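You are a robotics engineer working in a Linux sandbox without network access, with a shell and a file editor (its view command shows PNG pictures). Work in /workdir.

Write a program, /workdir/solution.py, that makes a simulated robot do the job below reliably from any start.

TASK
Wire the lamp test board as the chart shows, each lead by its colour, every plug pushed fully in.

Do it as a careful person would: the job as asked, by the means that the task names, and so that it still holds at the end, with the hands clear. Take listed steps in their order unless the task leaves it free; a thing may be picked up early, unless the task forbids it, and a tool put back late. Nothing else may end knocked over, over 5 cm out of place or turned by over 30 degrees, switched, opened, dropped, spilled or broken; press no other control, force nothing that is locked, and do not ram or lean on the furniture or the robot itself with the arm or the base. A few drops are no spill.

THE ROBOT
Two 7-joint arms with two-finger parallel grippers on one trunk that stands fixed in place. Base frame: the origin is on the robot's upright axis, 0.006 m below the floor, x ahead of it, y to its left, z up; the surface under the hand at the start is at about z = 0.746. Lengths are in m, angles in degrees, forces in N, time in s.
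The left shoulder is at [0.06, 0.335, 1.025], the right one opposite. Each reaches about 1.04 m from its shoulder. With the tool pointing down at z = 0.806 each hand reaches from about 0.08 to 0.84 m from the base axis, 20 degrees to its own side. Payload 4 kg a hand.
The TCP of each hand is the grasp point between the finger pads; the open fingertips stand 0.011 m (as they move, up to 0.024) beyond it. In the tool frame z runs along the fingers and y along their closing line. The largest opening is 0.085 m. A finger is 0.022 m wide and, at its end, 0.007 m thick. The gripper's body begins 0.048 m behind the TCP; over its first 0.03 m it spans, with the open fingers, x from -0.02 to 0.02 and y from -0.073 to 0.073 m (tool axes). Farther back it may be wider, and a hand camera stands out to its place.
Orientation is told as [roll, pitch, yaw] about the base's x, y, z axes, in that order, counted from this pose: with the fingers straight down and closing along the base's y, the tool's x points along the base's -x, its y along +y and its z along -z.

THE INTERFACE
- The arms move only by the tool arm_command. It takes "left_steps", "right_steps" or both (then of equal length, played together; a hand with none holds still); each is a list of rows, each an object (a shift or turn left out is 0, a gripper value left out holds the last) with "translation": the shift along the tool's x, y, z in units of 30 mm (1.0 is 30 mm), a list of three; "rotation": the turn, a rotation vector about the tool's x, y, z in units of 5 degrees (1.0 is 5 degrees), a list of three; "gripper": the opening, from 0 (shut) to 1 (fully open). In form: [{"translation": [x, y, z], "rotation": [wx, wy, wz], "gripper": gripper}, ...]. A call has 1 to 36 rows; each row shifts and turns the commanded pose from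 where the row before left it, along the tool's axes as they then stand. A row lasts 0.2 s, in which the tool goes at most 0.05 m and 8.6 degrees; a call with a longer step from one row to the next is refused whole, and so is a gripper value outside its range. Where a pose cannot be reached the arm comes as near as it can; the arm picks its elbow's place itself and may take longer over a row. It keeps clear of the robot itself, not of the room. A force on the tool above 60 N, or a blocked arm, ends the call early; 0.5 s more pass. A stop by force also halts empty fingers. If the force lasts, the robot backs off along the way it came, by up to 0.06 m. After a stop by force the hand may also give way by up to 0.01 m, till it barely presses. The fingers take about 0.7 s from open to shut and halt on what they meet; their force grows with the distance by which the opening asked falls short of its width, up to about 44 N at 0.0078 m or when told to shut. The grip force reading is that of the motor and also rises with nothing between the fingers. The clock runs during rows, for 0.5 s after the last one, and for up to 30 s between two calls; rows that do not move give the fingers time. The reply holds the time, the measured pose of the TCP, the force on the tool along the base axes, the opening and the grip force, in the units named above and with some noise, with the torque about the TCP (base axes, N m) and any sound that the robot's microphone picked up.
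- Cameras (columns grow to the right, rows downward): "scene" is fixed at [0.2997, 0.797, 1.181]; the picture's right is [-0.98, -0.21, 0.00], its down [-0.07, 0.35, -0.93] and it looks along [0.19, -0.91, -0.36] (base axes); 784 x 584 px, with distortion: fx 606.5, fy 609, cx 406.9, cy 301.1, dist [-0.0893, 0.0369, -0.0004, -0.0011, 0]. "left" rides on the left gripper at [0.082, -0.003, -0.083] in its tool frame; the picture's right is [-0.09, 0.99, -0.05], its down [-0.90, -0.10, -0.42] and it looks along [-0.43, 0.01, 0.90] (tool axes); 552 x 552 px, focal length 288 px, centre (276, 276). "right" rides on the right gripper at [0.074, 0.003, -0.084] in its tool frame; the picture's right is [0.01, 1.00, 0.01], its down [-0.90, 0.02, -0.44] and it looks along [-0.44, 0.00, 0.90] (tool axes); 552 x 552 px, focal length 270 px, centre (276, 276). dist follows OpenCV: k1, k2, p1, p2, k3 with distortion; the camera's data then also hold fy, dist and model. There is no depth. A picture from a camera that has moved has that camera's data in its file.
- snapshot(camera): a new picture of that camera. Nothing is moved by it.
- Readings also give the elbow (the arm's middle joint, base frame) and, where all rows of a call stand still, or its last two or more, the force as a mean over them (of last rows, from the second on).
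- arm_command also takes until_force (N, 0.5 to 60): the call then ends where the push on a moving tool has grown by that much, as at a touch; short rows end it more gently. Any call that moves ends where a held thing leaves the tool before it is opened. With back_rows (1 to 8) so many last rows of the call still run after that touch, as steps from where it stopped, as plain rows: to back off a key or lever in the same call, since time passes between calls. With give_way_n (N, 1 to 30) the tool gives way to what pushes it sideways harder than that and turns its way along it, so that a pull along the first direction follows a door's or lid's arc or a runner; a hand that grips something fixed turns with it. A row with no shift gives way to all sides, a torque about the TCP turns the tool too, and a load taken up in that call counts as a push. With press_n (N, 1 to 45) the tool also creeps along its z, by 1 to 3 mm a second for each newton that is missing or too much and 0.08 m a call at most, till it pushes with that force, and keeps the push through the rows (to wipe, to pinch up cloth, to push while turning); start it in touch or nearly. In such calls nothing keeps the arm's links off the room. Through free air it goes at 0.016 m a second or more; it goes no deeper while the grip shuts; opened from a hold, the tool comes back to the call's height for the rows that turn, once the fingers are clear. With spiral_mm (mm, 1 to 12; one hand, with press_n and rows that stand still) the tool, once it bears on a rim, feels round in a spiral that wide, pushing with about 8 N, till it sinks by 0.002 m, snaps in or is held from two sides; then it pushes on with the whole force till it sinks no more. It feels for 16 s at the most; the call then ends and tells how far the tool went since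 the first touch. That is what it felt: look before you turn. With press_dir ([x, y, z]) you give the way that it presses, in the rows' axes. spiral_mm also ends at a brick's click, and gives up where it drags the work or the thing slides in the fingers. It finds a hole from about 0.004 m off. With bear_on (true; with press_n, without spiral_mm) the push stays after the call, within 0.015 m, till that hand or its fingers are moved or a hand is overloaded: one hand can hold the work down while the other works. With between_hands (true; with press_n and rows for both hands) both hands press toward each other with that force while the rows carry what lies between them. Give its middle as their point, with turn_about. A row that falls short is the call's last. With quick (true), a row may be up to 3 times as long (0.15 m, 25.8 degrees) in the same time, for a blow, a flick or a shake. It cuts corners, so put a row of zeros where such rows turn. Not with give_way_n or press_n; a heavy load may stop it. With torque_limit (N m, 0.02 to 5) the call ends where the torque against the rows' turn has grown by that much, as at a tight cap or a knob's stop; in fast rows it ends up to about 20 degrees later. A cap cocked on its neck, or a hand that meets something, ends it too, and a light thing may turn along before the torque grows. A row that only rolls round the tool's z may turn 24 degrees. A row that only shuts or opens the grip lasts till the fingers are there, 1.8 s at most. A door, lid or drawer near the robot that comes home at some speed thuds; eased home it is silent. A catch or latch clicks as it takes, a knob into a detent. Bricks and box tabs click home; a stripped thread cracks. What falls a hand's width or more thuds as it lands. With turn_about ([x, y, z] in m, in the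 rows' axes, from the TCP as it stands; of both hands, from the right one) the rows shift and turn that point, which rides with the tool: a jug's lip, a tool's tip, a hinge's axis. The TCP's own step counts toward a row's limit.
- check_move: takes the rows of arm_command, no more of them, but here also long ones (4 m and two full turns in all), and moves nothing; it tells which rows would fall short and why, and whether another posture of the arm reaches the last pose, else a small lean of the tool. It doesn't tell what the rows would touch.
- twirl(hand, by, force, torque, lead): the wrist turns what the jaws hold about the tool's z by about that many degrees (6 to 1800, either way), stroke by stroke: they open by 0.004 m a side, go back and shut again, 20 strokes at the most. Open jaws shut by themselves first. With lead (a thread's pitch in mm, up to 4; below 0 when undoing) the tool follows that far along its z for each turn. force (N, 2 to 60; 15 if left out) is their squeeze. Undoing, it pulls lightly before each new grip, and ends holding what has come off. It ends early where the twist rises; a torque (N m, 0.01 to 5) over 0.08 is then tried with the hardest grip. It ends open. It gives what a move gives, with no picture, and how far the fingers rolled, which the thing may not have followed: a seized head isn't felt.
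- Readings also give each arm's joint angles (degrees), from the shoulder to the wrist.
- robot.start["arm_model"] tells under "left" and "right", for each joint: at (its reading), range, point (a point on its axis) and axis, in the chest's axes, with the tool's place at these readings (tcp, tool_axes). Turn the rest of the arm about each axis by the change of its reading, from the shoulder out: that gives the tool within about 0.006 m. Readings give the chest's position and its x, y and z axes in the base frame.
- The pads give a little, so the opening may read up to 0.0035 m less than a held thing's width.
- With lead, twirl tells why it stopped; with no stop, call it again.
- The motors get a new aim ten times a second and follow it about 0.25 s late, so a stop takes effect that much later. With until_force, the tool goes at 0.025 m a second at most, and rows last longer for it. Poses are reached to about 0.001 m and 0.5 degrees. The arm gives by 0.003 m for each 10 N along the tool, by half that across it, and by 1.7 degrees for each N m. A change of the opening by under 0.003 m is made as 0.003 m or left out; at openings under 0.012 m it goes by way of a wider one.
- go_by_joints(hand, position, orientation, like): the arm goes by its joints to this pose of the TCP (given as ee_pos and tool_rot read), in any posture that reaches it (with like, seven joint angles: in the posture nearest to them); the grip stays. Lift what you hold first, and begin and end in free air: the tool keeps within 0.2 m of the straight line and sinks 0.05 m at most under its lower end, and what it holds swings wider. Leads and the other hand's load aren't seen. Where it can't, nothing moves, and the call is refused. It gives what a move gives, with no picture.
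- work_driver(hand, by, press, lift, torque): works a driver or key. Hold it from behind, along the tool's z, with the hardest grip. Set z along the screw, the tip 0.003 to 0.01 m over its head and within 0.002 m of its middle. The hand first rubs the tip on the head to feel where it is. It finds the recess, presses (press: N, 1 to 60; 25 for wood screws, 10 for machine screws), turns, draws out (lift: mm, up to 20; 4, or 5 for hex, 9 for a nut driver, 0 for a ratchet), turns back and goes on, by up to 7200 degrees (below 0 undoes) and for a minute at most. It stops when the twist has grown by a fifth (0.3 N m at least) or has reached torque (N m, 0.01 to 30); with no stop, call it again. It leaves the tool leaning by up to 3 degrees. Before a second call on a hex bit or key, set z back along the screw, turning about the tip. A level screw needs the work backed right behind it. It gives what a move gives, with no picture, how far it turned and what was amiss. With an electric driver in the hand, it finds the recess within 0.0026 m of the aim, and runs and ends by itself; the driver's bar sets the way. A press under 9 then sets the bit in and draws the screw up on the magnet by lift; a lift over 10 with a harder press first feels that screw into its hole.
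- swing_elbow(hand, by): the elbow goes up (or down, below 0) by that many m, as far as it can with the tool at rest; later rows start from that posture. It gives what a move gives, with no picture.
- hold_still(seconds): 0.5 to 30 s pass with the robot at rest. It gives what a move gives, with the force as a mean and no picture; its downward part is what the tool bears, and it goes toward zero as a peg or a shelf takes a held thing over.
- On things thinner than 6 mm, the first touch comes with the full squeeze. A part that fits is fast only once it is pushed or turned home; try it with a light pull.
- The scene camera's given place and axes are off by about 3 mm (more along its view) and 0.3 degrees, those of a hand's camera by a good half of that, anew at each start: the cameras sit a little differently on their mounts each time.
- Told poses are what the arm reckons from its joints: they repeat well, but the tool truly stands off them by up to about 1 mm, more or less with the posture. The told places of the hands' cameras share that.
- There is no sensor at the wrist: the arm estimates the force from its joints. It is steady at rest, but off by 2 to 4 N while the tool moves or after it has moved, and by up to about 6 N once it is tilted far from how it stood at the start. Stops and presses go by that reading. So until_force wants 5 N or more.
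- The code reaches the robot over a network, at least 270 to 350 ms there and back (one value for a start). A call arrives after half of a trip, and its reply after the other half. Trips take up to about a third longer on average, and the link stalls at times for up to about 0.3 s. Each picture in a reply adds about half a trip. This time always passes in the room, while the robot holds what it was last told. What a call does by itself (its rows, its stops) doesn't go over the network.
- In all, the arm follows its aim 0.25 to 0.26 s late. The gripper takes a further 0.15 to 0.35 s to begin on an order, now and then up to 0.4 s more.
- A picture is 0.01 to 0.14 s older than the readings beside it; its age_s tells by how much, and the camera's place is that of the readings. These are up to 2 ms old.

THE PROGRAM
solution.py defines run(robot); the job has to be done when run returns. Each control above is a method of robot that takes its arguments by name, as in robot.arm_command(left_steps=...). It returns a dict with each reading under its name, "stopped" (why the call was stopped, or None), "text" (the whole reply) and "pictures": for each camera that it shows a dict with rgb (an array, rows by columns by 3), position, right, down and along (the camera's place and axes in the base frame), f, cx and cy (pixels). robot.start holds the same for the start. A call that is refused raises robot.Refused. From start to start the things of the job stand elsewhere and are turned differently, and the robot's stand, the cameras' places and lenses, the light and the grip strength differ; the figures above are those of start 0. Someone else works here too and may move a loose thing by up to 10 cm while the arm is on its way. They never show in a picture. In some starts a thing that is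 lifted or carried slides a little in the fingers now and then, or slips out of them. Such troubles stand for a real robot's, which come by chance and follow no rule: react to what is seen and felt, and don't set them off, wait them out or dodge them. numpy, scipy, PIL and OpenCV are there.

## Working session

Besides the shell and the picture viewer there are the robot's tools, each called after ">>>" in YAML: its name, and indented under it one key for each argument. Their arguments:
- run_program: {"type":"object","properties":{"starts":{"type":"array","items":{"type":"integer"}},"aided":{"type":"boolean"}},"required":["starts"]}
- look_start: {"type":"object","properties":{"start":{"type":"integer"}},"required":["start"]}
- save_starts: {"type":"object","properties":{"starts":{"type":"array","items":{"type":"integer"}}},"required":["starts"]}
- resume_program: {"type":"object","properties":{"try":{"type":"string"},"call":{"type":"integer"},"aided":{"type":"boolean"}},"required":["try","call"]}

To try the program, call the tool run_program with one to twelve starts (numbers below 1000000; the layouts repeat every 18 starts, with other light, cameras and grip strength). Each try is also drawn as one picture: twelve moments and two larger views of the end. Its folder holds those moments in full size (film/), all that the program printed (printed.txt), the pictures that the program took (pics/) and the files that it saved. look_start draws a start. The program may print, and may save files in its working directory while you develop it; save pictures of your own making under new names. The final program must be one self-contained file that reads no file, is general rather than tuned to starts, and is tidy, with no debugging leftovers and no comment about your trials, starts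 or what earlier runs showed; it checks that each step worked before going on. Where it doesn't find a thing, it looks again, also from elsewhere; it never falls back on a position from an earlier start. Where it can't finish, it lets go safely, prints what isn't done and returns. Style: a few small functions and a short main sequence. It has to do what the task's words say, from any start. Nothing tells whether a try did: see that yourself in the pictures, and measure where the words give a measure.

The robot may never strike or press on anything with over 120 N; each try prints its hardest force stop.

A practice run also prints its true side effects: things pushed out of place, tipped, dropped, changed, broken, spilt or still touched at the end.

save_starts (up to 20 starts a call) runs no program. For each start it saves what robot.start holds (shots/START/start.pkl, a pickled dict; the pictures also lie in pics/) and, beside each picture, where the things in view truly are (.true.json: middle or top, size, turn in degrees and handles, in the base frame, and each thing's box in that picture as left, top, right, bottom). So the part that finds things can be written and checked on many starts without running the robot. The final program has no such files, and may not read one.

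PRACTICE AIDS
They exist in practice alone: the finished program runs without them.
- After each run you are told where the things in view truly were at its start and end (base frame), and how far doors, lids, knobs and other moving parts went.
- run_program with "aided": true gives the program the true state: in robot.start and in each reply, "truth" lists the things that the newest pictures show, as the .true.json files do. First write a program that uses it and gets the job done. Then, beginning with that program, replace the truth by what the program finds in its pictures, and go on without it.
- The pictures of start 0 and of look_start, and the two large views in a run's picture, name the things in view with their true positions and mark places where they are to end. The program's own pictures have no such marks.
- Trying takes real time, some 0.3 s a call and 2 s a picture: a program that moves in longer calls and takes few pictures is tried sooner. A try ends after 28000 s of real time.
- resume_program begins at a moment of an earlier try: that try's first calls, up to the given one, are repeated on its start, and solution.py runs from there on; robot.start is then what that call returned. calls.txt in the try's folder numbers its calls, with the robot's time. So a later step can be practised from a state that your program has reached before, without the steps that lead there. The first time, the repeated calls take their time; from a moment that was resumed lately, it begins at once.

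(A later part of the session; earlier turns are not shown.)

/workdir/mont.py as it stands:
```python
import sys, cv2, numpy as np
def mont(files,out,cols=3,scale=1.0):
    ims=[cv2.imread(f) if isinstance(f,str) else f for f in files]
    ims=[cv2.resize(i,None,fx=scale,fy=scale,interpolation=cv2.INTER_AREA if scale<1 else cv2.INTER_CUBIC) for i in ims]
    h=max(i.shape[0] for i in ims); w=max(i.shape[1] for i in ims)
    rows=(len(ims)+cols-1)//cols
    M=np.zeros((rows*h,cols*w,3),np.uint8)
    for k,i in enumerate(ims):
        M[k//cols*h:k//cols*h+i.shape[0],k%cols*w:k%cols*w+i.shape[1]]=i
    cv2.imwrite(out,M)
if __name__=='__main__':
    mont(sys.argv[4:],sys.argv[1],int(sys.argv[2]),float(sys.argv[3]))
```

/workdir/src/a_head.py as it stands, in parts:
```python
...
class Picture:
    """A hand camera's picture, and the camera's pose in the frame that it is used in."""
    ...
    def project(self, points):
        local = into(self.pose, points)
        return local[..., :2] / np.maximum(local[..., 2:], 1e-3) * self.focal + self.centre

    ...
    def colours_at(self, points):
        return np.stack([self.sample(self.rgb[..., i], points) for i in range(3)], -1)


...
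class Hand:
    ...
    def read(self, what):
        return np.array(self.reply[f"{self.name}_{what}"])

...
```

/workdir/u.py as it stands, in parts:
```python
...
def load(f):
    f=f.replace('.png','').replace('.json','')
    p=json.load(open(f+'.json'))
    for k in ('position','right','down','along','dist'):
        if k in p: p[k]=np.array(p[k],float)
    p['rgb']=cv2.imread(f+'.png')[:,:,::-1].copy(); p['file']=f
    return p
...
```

>>> run_program:
  starts: [19,22,23,32,35,27]

```text
start 19: the program ran to its end; ended at 73 s after 45 calls; force stops 0; side effects: none; picture: runs/008_start19/film.png
truly, at the start (base frame, m): red lead middle [0.546, 0.193, 0.744]; red plug middle [0.664, 0.182, 0.747], turned -108.0 degrees; red plug middle [0.567, 0.089, 0.747], turned -130.0 degrees; green lead middle [0.505, 0.12, 0.747]; green plug middle [0.59, 0.046, 0.748], turned -124.0 degrees; green plug middle [0.483, 0.026, 0.747], turned -168.0 degrees; white lead middle [0.435, -0.012, 0.744]; white plug middle [0.518, -0.055, 0.747], turned -134.0 degrees; white plug middle [0.511, -0.071, 0.747], turned -114.0 degrees; yellow lead middle [0.451, -0.162, 0.744]; yellow plug middle [0.541, -0.112, 0.747], turned -77.0 degrees; yellow plug middle [0.551, -0.192, 0.747], turned -94.0 degrees; purple lead middle [0.408, -0.228, 0.744]; purple plug middle [0.5, -0.278, 0.747], turned -129.0 degrees; purple plug middle [0.475, -0.277, 0.747], turned -112.0 degrees; orange lead middle [0.368, -0.377, 0.744]
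truly, at the end (base frame, m): red lead middle [0.546, 0.193, 0.744]; red plug middle [0.664, 0.182, 0.747], turned -108.0 degrees; red plug middle [0.567, 0.089, 0.747], turned -130.0 degrees; green lead middle [0.505, 0.12, 0.747]; green plug middle [0.59, 0.046, 0.748], turned -124.0 degrees; green plug middle [0.483, 0.026, 0.747], turned -168.0 degrees; white lead middle [0.435, -0.012, 0.744]; white plug middle [0.518, -0.055, 0.747], turned -134.0 degrees; white plug middle [0.511, -0.071, 0.747], turned -114.0 degrees; yellow lead middle [0.451, -0.162, 0.744]; yellow plug middle [0.541, -0.112, 0.747], turned -77.0 degrees; yellow plug middle [0.551, -0.192, 0.747], turned -94.0 degrees; purple lead middle [0.408, -0.228, 0.744]; purple plug middle [0.5, -0.278, 0.747], turned -129.0 degrees; purple plug middle [0.475, -0.277, 0.747], turned -112.0 degrees; orange lead middle [0.368, -0.377, 0.744]

start 22: the program ran to its end; ended at 69 s after 45 calls; force stops 0; side effects: none; picture: runs/008_start22/film.png
truly, at the start (base frame, m): red lead middle [0.624, 0.281, 0.743]; red plug middle [0.719, 0.241, 0.747], turned -128.0 degrees; red plug middle [0.671, 0.192, 0.747], turned -137.0 degrees; green lead middle [0.494, 0.168, 0.743]; green plug middle [0.57, 0.118, 0.747], turned -152.0 degrees; green plug middle [0.559, 0.095, 0.747], turned -139.0 degrees; white lead middle [0.36, 0.023, 0.743]; white plug middle [0.452, 0.015, 0.747], turned -107.0 degrees; white plug middle [0.442, -0.044, 0.747], turned -109.0 degrees; yellow lead middle [0.391, -0.093, 0.743]; yellow plug middle [0.49, -0.087, 0.747], turned -101.0 degrees; yellow plug middle [0.481, -0.133, 0.747], turned -101.0 degrees; purple lead middle [0.441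, -0.181, 0.743]; purple plug middle [0.537, -0.149, 0.747], turned -80.0 degrees; purple plug middle [0.537, -0.192, 0.747], turned -84.0 degrees; orange lead middle [0.286, -0.316, 0.743]
truly, at the end (base frame, m): red lead middle [0.624, 0.281, 0.743]; red plug middle [0.719, 0.241, 0.747], turned -128.0 degrees; red plug middle [0.671, 0.192, 0.747], turned -137.0 degrees; green lead middle [0.494, 0.168, 0.743]; green plug middle [0.57, 0.118, 0.747], turned -152.0 degrees; green plug middle [0.559, 0.095, 0.747], turned -139.0 degrees; white lead middle [0.36, 0.023, 0.743]; white plug middle [0.452, 0.015, 0.747], turned -107.0 degrees; white plug middle [0.442, -0.044, 0.747], turned -109.0 degrees; yellow lead middle [0.391, -0.093, 0.743]; yellow plug middle [0.49, -0.087, 0.747], turned -101.0 degrees; yellow plug middle [0.481, -0.133, 0.747], turned -101.0 degrees; purple lead middle [0.441, -0.181, 0.743]; purple plug middle [0.537, -0.149, 0.747], turned -80.0 degrees; purple plug middle [0.537, -0.192, 0.747], turned -84.0 degrees; orange lead middle [0.286, -0.316, 0.743]

start 23: the program ran to its end; ended at 83 s after 45 calls; force stops 0; side effects: none; picture: runs/008_start23/film.png
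truly, at the start (base frame, m): red lead middle [0.503, 0.155, 0.737]; red plug middle [0.597, 0.168, 0.74], turned -93.0 degrees; red plug middle [0.598, 0.133, 0.74], turned -106.0 degrees; green lead middle [0.434, 0.065, 0.737]; green plug middle [0.515, 0.104, 0.74], turned -109.0 degrees; green plug middle [0.538, 0.036, 0.74], turned -91.0 degrees; white lead middle [0.386, -0.066, 0.737]; white plug middle [0.46, -0.019, 0.74], turned -63.0 degrees; white plug middle [0.491, -0.059, 0.74], turned -77.0 degrees; yellow lead middle [0.441, -0.161, 0.74]; yellow plug middle [0.521, -0.143, 0.74], turned -99.0 degrees; yellow plug middle [0.53, -0.128, 0.741], turned -91.0 degrees; purple lead middle [0.375, -0.176, 0.737]; purple plug middle [0.438, -0.265, 0.74], turned -134.0 degrees; purple plug middle [0.373, -0.257, 0.74], turned -152.0 degrees; orange lead middle [0.363, -0.297, 0.737]
truly, at the end (base frame, m): red lead middle [0.503, 0.155, 0.737]; red plug middle [0.597, 0.168, 0.74], turned -93.0 degrees; red plug middle [0.598, 0.133, 0.74], turned -106.0 degrees; green lead middle [0.434, 0.065, 0.737]; green plug middle [0.515, 0.104, 0.74], turned -109.0 degrees; green plug middle [0.538, 0.036, 0.74], turned -91.0 degrees; white lead middle [0.386, -0.066, 0.737]; white plug middle [0.46, -0.019, 0.74], turned -63.0 degrees; white plug middle [0.491, -0.059, 0.74], turned -77.0 degrees; yellow lead middle [0.441, -0.161, 0.74]; yellow plug middle [0.521, -0.143, 0.74], turned -99.0 degrees; yellow plug middle [0.53, -0.128, 0.741], turned -91.0 degrees; purple lead middle [0.375, -0.176, 0.737]; purple plug middle [0.438, -0.265, 0.74], turned -134.0 degrees; purple plug middle [0.373, -0.257, 0.74], turned -152.0 degrees; orange lead middle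 [0.363, -0.297, 0.737]

start 32: the program ran to its end; ended at 83 s after 45 calls; force stops 0; side effects: none; picture: runs/008_start32/film.png
truly, at the start (base frame, m): red lead middle [0.418, 0.5, 0.734]; red plug middle [0.521, 0.526, 0.738], turned -90.0 degrees; red plug middle [0.502, 0.465, 0.738], turned -76.0 degrees; green lead middle [0.457, 0.39, 0.734]; green plug middle [0.536, 0.44, 0.738], turned -70.0 degrees; green plug middle [0.554, 0.396, 0.738], turned -100.0 degrees; white lead middle [0.454, 0.267, 0.734]; white plug middle [0.52, 0.311, 0.738], turned -72.0 degrees; white plug middle [0.55, 0.315, 0.738], turned -49.0 degrees; yellow lead middle [0.42, 0.141, 0.734]; yellow plug middle [0.525, 0.179, 0.738], turned -77.0 degrees; yellow plug middle [0.491, 0.157, 0.738], turned -54.0 degrees; purple lead middle [0.526, 0.109, 0.737]; purple plug middle [0.625, 0.116, 0.738], turned -133.0 degrees; purple plug middle [0.593, 0.041, 0.738], turned -78.0 degrees; orange lead middle [0.414, 0.047, 0.734]
truly, at the end (base frame, m): red lead middle [0.418, 0.5, 0.734]; red plug middle [0.521, 0.526, 0.738], turned -90.0 degrees; red plug middle [0.502, 0.465, 0.738], turned -76.0 degrees; green lead middle [0.457, 0.39, 0.734]; green plug middle [0.536, 0.44, 0.738], turned -70.0 degrees; green plug middle [0.554, 0.396, 0.738], turned -100.0 degrees; white lead middle [0.454, 0.267, 0.734]; white plug middle [0.52, 0.311, 0.738], turned -72.0 degrees; white plug middle [0.55, 0.315, 0.738], turned -49.0 degrees; yellow lead middle [0.42, 0.141, 0.734]; yellow plug middle [0.525, 0.179, 0.738], turned -77.0 degrees; yellow plug middle [0.491, 0.157, 0.738], turned -54.0 degrees; purple lead middle [0.526, 0.109, 0.737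]; purple plug middle [0.625, 0.116, 0.738], turned -133.0 degrees; purple plug middle [0.593, 0.041, 0.738], turned -78.0 degrees; orange lead middle [0.414, 0.047, 0.734]

start 35: the program ran to its end; ended at 72 s after 45 calls; force stops 0; side effects: none; picture: runs/008_start35/film.png
truly, at the start (base frame, m): red lead middle [0.3, 0.321, 0.736]; red plug middle [0.399, 0.339, 0.74], turned -80.0 degrees; red plug middle [0.38, 0.256, 0.74], turned -116.0 degrees; green lead middle [0.346, 0.225, 0.736]; green plug middle [0.445, 0.238, 0.74], turned -93.0 degrees; green plug middle [0.436, 0.216, 0.74], turned -80.0 degrees; white lead middle [0.454, 0.164, 0.736]; white plug middle [0.55, 0.2, 0.74], turned -89.0 degrees; white plug middle [0.542, 0.098, 0.74], turned -115.0 degrees; yellow lead middle [0.398, 0.051, 0.736]; yellow plug middle [0.491, 0.062, 0.74], turned -100.0 degrees; yellow plug middle [0.495, 0.04, 0.74], turned -81.0 degrees; purple lead middle [0.476, -0.012, 0.736]; purple plug middle [0.57, 0.008, 0.74], turned -91.0 degrees; purple plug middle [0.572, -0.017, 0.74], turned -79.0 degrees; orange lead middle [0.468, -0.173, 0.736]
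truly, at the end (base frame, m): red lead middle [0.3, 0.321, 0.736]; red plug middle [0.399, 0.339, 0.74], turned -80.0 degrees; red plug middle [0.38, 0.256, 0.74], turned -116.0 degrees; green lead middle [0.346, 0.225, 0.736]; green plug middle [0.445, 0.238, 0.74], turned -93.0 degrees; green plug middle [0.436, 0.216, 0.74], turned -80.0 degrees; white lead middle [0.454, 0.164, 0.736]; white plug middle [0.55, 0.2, 0.74], turned -89.0 degrees; white plug middle [0.542, 0.098, 0.74], turned -115.0 degrees; yellow lead middle [0.398, 0.051, 0.736]; yellow plug middle [0.491, 0.062, 0.74], turned -100.0 degrees; yellow plug middle [0.495, 0.04, 0.74], turned -81.0 degrees; purple lead middle [0.476, -0.012, 0.736]; purple plug middle [0.57, 0.008, 0.74], turned -91.0 degrees; purple plug middle [0.572, -0.017, 0.74], turned -79.0 degrees; orange lead middle [0.468, -0.173, 0.736]

start 27: the program ran to its end; ended at 71 s after 45 calls; force stops 0; side effects: none; picture: runs/008_start27/film.png
truly, at the start (base frame, m): red lead middle [0.423, 0.329, 0.744]; red plug middle [0.505, 0.375, 0.747], turned -96.0 degrees; red plug middle [0.526, 0.307, 0.747], turned -94.0 degrees; green lead middle [0.435, 0.255, 0.744]; green plug middle [0.535, 0.24, 0.747], turned -108.0 degrees; green plug middle [0.518, 0.218, 0.747], turned -103.0 degrees; white lead middle [0.409, 0.175, 0.744]; white plug middle [0.508, 0.153, 0.747], turned -112.0 degrees; white plug middle [0.488, 0.129, 0.747], turned -103.0 degrees; yellow lead middle [0.436, 0.098, 0.744]; yellow plug middle [0.535, 0.077, 0.747], turned -131.0 degrees; yellow plug middle [0.505, 0.042, 0.747], turned -131.0 degrees; purple lead middle [0.351, 0.03, 0.744]; purple plug middle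 [0.445, 0.002, 0.747], turned -119.0 degrees; purple plug middle [0.424, -0.036, 0.747], turned -122.0 degrees; orange lead middle [0.399, -0.066, 0.744]
truly, at the end (base frame, m): red lead middle [0.423, 0.329, 0.744]; red plug middle [0.505, 0.375, 0.747], turned -96.0 degrees; red plug middle [0.526, 0.307, 0.747], turned -94.0 degrees; green lead middle [0.435, 0.255, 0.744]; green plug middle [0.535, 0.24, 0.747], turned -108.0 degrees; green plug middle [0.518, 0.218, 0.747], turned -103.0 degrees; white lead middle [0.409, 0.175, 0.744]; white plug middle [0.508, 0.153, 0.747], turned -112.0 degrees; white plug middle [0.488, 0.129, 0.747], turned -103.0 degrees; yellow lead middle [0.436, 0.098, 0.744]; yellow plug middle [0.535, 0.077, 0.747], turned -131.0 degrees; yellow plug middle [0.505, 0.042, 0.747], turned -131.0 degrees; purple lead middle [0.351, 0.03, 0.744]; purple plug middle [0.445, 0.002, 0.747], turned -119.0 degrees; purple plug middle [0.424, -0.036, 0.747], turned -122.0 degrees; orange lead middle [0.399, -0.066, 0.744]
```

```bash
cd /workdir; grep -h calib runs/008_start*/log.txt; grep -v calib runs/008_start32/log.txt | cut -c1-330 | sed 's/  */ /g' | awk 'NR<4||NR%2==0||NR>27'; python3 - <<'E'
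from u import *
fs=[]
for s in (19,22,23,32,35,27):
    fs+=[f for f in sorted(glob.glob(f'runs/008_start{s}/pics/*.png'))[5:] if load(f)['position'][2]>1.05]
mont([cv2.imread(f)[:400][::-1,::-1] for f in fs],'v/a.png',5,0.65)
E
```

```text
[p8] calib left 47 55 3.44 [ -8.2   2.6   4.9  -6.  -11.3   0.8   0.7   0.6  -1.1  -2.8  -2.4] [ 0.6071 -0.2044  0.7421] 0.9844 [127.8534 130.6383 122.2631]
[p16] calib right 58 64 4.76 [ -9.    2.2   5.5  -4.2 -11.7   1.4  -1.6  -4.1  -0.4   3.1   3.7] [ 0.6062 -0.2045  0.7427] 0.984 [140.834  145.7992 127.8923]
[p8] calib left 45 50 3.26 [ 3.2 -0.7 -5.9 -0.6 12.3  2.  -1.6  0.6  0.8 -2.2 -1.8] [ 0.5832 -0.1369  0.7409] 0.9911 [161.3756 156.3756 153.957 ]
[p16] calib right 55 61 1.43 [ 2.8 -0.6 -4.9  3.  12.5 -0.6 -0.9  0.1  0.3 -1.4 -3.5] [ 0.5828 -0.1367  0.7419] 0.9913 [188.1189 195.4479 193.2572]
[p8] calib left 51 60 1.9 [ 3.3 -1.8 -4.8  2.1  9.4  0.3  0.8 -2.  -1.8  0.2 -2.8] [ 0.5888 -0.1079  0.7345] 0.9479 [129.032  133.1932 128.3206]
[p16] calib right 60 68 1.98 [ 4.  -0.7 -5.1 -0.2 10.7  0.6 -0.9  1.5 -0.3 -5.5 -0.5] [ 0.5897 -0.1071  0.7341] 0.9492 [141.3072 148.     135.9912]
[p8] calib left 50 69 2.7 [ 1.6  0.1 -4.3 -2.9  5.8  0.6  0.   6.4  2.3  2.2 -2.4] [0.6055 0.0502 0.7401] 0.9677 [122.8375 129.6088 118.5913]
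[p17] calib right 45 56 0.99 [ 2.1  1.6 -1.9 -3.   3.7  0.9  0.1 -0.6  0.2  0.4  0.9] [0.6061 0.0516 0.7425] 0.9655 [160.9352 165.1823 146.7621]
[p8] calib left 63 68 2.74 [ 3.3 -0.2 -6.8 -0.5 15.1 -0.6 -1.7 -0.6  2.2  1.1  0.5] [0.6299 0.1883 0.7323] 0.9558 [153.4451 156.8942 154.0016]
[p17] calib right 51 57 2.66 [ 3.6 -1.7 -6.2 -4.5 17.5 -2.4 -1.5  2.   3.1 -2.9  0.1] [0.6305 0.1869 0.733 ] 0.9582 [160.3489 163.5616 159.9328]
[p8] calib left 56 59 0.69 [ -1.1   1.8   2.5  -1.1 -10.8  -1.4  -0.6   1.6  -2.5   3.3   1.1] [0.6022 0.1577 0.7343] 0.9678 [130.7478 131.172  127.9059]
[p17] calib right 49 58 1.5 [ -0.9   0.9   3.4  -2.4 -13.2  -0.4   1.1  -1.8  -1.2   4.2  -0.9] [0.6024 0.1568 0.7352] 0.9655 [139.6123 141.4176 136.843 ]
[p0] [ -55.3 31.8 -104.2 102.5 47. 75.1 124.1] 14.4
[p0] [ -55.6 31.7 -104.4 102.5 46.8 75. 124.4] 19.0
[p0] cmd 20.5 l 3 [ 439.7 170.9 1000.7] [ 0.3 -28.4 5. ] F [2. 1. 2.] w 0.0851 q [-35 18 -89 116 52 57 97] 
[p0] cmd 21.9 r 3 [ 439.8 -171.3 1000. ] [ -0.2 -28. -5. ] F [ 1. 0. -1.] w 0.0851 q [-35 18 -88 116 52 58 97] 
[p2] cmd 26.6 r 9 [-298.1 -627.8 301.2] [ -0.2 -20.1 -30.2] F [-1. -0. -1.] w 0.0851 q [ -85 39 -111 108 54 80 116] 
[p3] cmd 30.8 l 5 [-79.3 73.3 111.4] [ -0.2 -25.2 -25.9] F [ 1. -1. 1.] w 0.0851 q [-43 48 -73 120 78 40 131] 
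[p5] cmd 35.7 l 4 [-49.4 24.3 79.5] [ 0. -22. 8.7] F [ 2. 0. -0.] w 0.0851 q [-14 45 -53 109 76 47 88] 
[p7] cmd 40.7 l 6 [-80.8 -26.1 110.2] [ 0. -24.8 44. ] F [ 2. 1. -1.] w 0.0851 q [ 4 49 -54 95 68 73 54] 
[p9] cmd 47.3 l 8 [-119.5 189.7 220.7] [ 0. -4.2 8.9] F [1. 1. 0.] w 0.0851 q [-52 46 -88 99 50 80 127] 
[p11] cmd 54.2 l 9 [-120.5 0.1 219.5] [ 0.2 -4.3 8.8] F [2. 0. 1.] w 0.0851 q [-20 47 -79 88 50 82 109] 
[p11] cmd 62.0 r 13 [ -99. -171.2 151.1] [ 0.1 -25.3 8.7] F [ 2. -0. -1.] w 0.0851 q [ 4 51 -68 94 77 65 95] 
[p13] cmd 68.0 r 6 [ -50.9 -170.1 119.4] [14.8 -4.7 8.8] F [-0. -0. -1.] w 0.0851 q [ -2 67 -75 68 57 71 129] 
[p15] cmd 72.6 r 3 [ -69.4 -170.3 80.1] [ 0. -42.2 8.8] F [ 2. 1. -2.] w 0.0851 q [ 12 56 -54 108 111 62 61] 
[p17] cmd 78.2 r 7 [-119.8 -264.2 221.2] [ 0.4 -4.1 8.9] F [-1. 0. -2.] w 0.0851 q [ -7 55 -81 74 57 89 124] 
[p19] {'stopped': None, 'text': 'right hand would fall short: row 1 (row 1: joint 6, 7 at its end (1 is at the shoulder); short by 0.001 m and 113.0 degrees; another posture of the arm reaches the last pose)', 'right hand would fall short': 'row 1 (row 1: joint 6, 7 at its end (1 is at the shoulder); short by 0.001 m and 113.0 d
```

View /workdir/v/a.png

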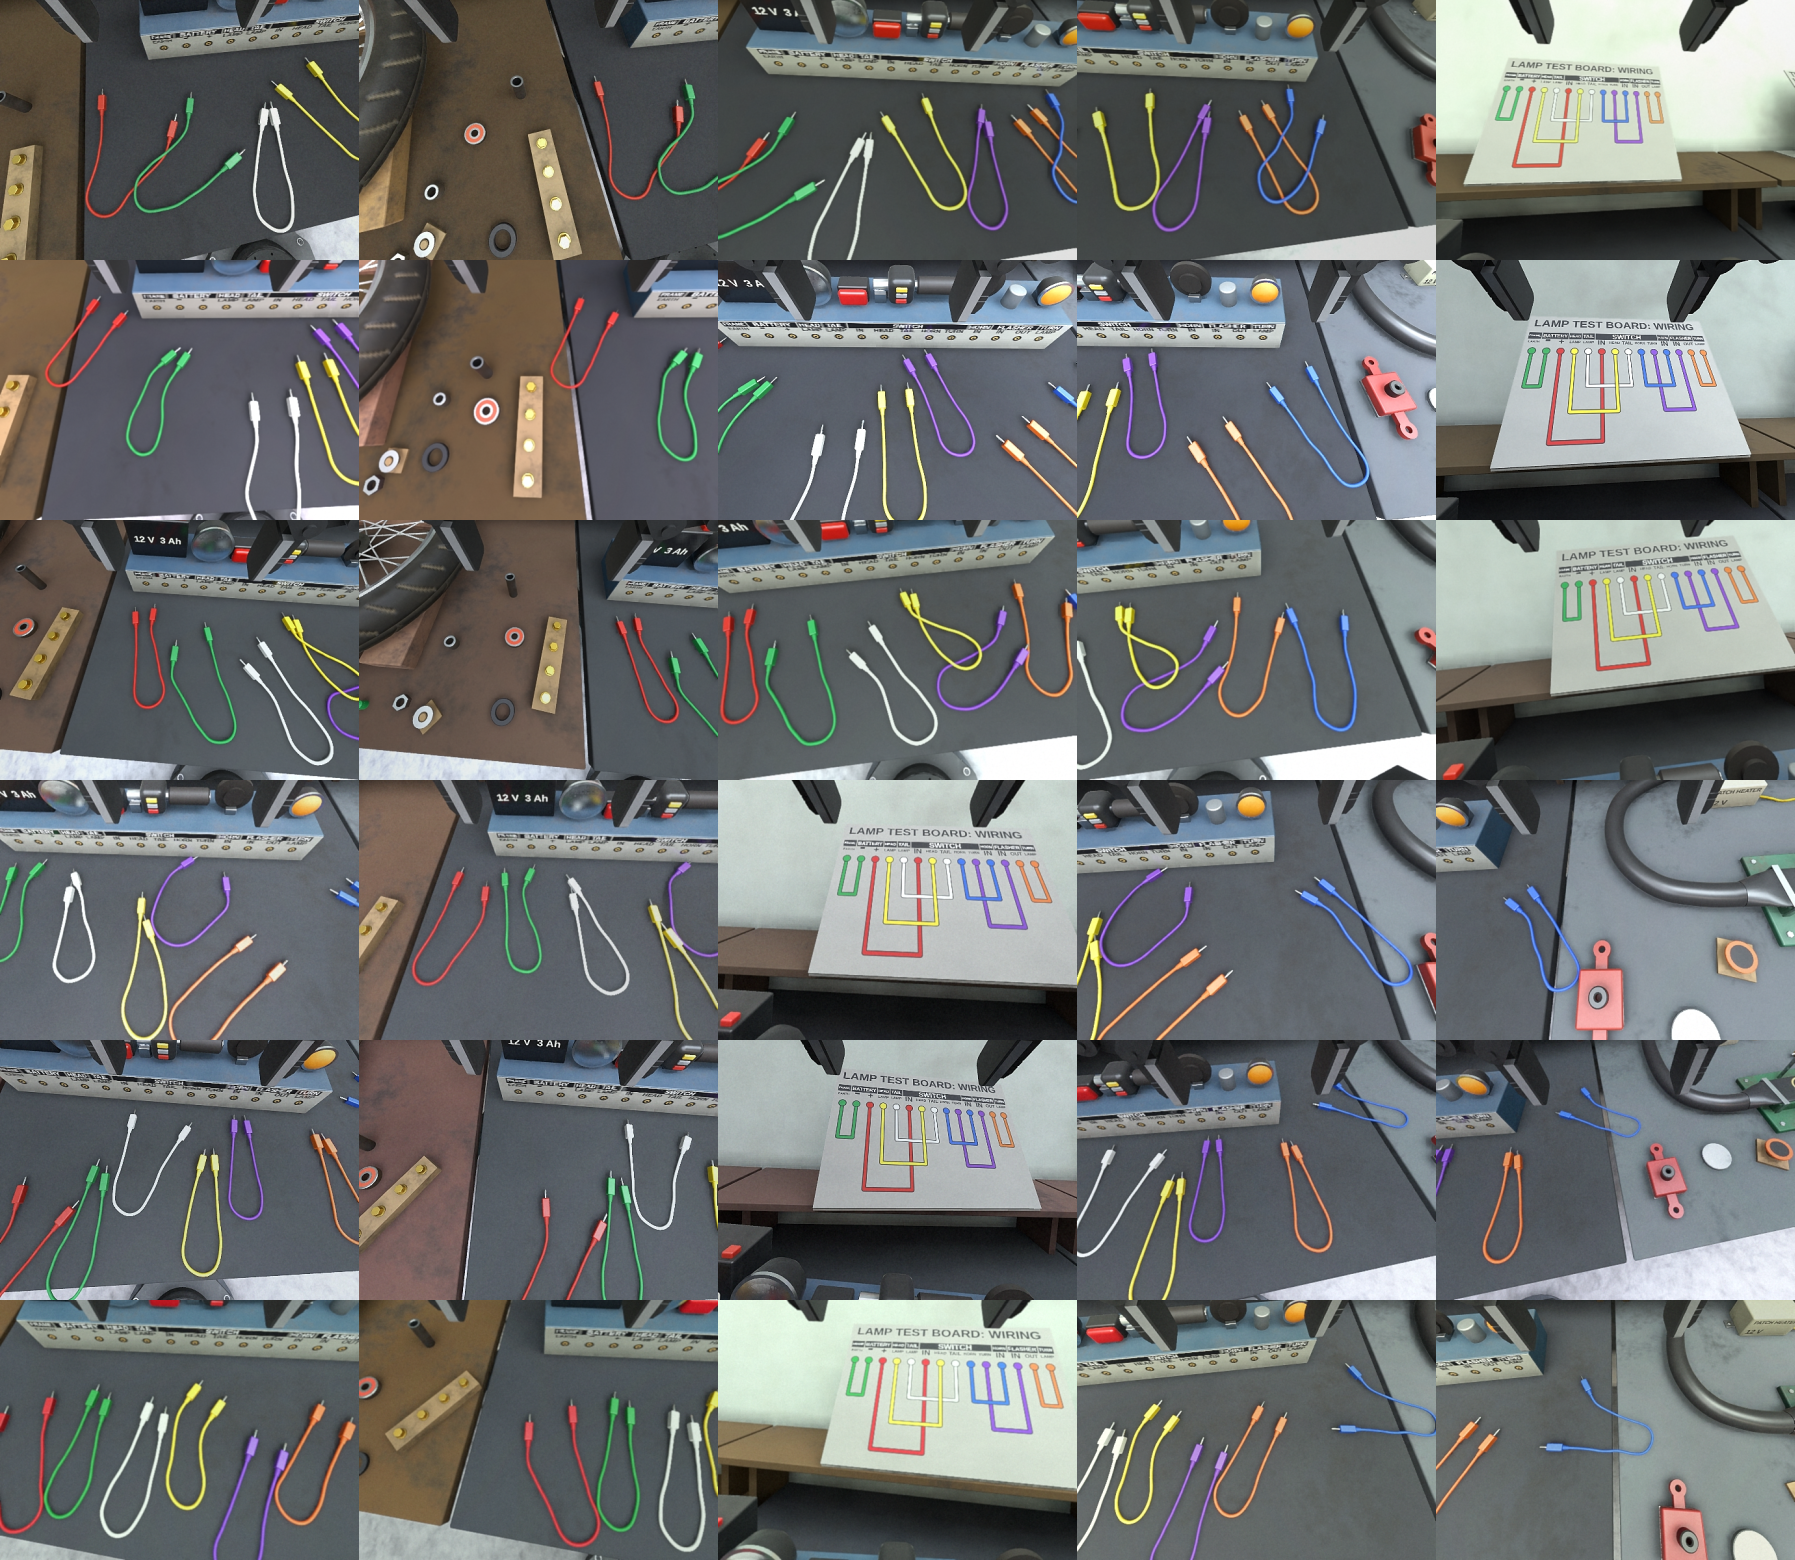

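```bash
cd /workdir; tail -1 runs/008_start32/log.txt | cut -c1-400; cat > off.py <<'E'
import pickle, glob, json, sys, cv2, numpy as np
from mont import mont
import u
np.set_printoptions(suppress=True, linewidth=200, precision=4)
_STATE={}
for f in sorted(glob.glob('/workdir/src/[a-z]_*.py')): exec(compile(open(f).read(),f,'exec'))
def log(*a): print(*a)
class Run:
    def __init__(s,d):
        s.d=d if d.startswith('runs') else 'runs/'+d
        s.meta,s.state=pickle.load(open(s.d+'/meta.pkl','rb'))
        s.files=sorted([f for f in glob.glob(s.d+'/pics/*.png') if 'scene' not in f and '/000_' not in f],key=lambda f:int(f.split('/')[-1].split('_')[0]))
        s.scale=s.state.get('scale',1)
    def __len__(s): return len(s.meta)
    def __getitem__(s,i):
        p=Picture(u.load(s.files[i])); p.pose=s.meta[i]['pose']; p.meta=s.meta[i]; p.index=i; return p
def bgr(p): return np.clip(p.rgb,0,255).astype(np.uint8)[:,:,::-1].copy()
E
python3 - <<'E'
from off import *
import collections
D=collections.defaultdict(list)
for s in range(36):
  for c in('left','right'):
    d=u.load(f'shots/{s}/pics/000_{c}');p=Picture(d)
    T=json.load(open(f'shots/{s}/pics/000_{c}.true.json'))['things']
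    px=p.rgb[:340:4,::4].reshape(-1,3);sat=np.ptp(px,axis=1)/(px.max(1)+1)
    P=[t for t in T if 'size' in t]
    if not P: continue
    mat=np.median(p.colours_at(np.array([t['centre'] for t in P])[:,None]+np.random.randn(50,3)*[.03,.03,0]).reshape(-1,3),0)
    for t in P:
        uv=p.project(np.array(t['centre']))
        if uv.min()<10 or uv[0]>540 or uv[1]>320: continue
        col=p.colours_at(np.array([t['centre']]))[0]
        h,sv,v=cv2.cvtColor(np.float32([[col*mat.mean()/mat]]),cv2.COLOR_RGB2HSV)[0,0]
        h0=cv2.cvtColor(np.float32([[col]]),cv2.COLOR_RGB2HSV)[0,0]
        D[t['name']].append([(h+30)%360-30,sv,v/mat.mean(),(h0[0]+30)%360-30,h0[1],mat.mean()])
for k,v in D.items(): print(k,len(v));print(np.percentile(v,[2,15,50,85,98],axis=0).T.round(2)[:5 if k[0]!='w' else 6].tolist())
E
```

```text
[p19] {'stopped': None, 'text': 'every row is in reach', 'every row is in reach': '', 'pictures': {}}
red plug 86
[[-6.59, -2.86, 0.87, 5.56, 9.06], [0.39, 0.55, 0.67, 0.79, 0.84], [1.61, 2.09, 2.76, 3.23, 3.58], [-11.45, -5.91, -2.04, 4.47, 8.05], [0.36, 0.54, 0.67, 0.77, 0.84]]
green plug 114
[[125.45, 127.45, 131.85, 135.77, 139.99], [0.39, 0.48, 0.55, 0.61, 0.72], [1.28, 2.06, 2.38, 2.7, 2.94], [124.65, 129.32, 136.19, 141.18, 145.25], [0.37, 0.47, 0.55, 0.63, 0.73]]
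white plug 133
[[-24.44, 27.4, 47.69, 77.15, 106.04], [0.02, 0.04, 0.07, 0.11, 0.14], [2.07, 2.61, 3.1, 3.6, 3.92], [-19.0, 20.34, 128.34, 213.01, 296.1], [0.0, 0.0, 0.03, 0.07, 0.13], [62.78, 70.27, 79.71, 93.15, 113.16]]
yellow plug 142
[[nan, nan, nan, nan, nan], [nan, nan, nan, nan, nan], [nan, nan, nan, nan, nan], [43.22, 54.36, 59.64, 61.93, 72.74], [0.12, 0.35, 0.52, 0.63, 0.85]]
purple plug 130
[[nan, nan, nan, nan, nan], [nan, nan, nan, nan, nan], [nan, nan, nan, nan, nan], [261.49, 263.77, 267.22, 272.86, 277.84], [0.33, 0.43, 0.52, 0.58, 0.68]]<stdin>:16: RuntimeWarning: invalid value encountered in divide
```

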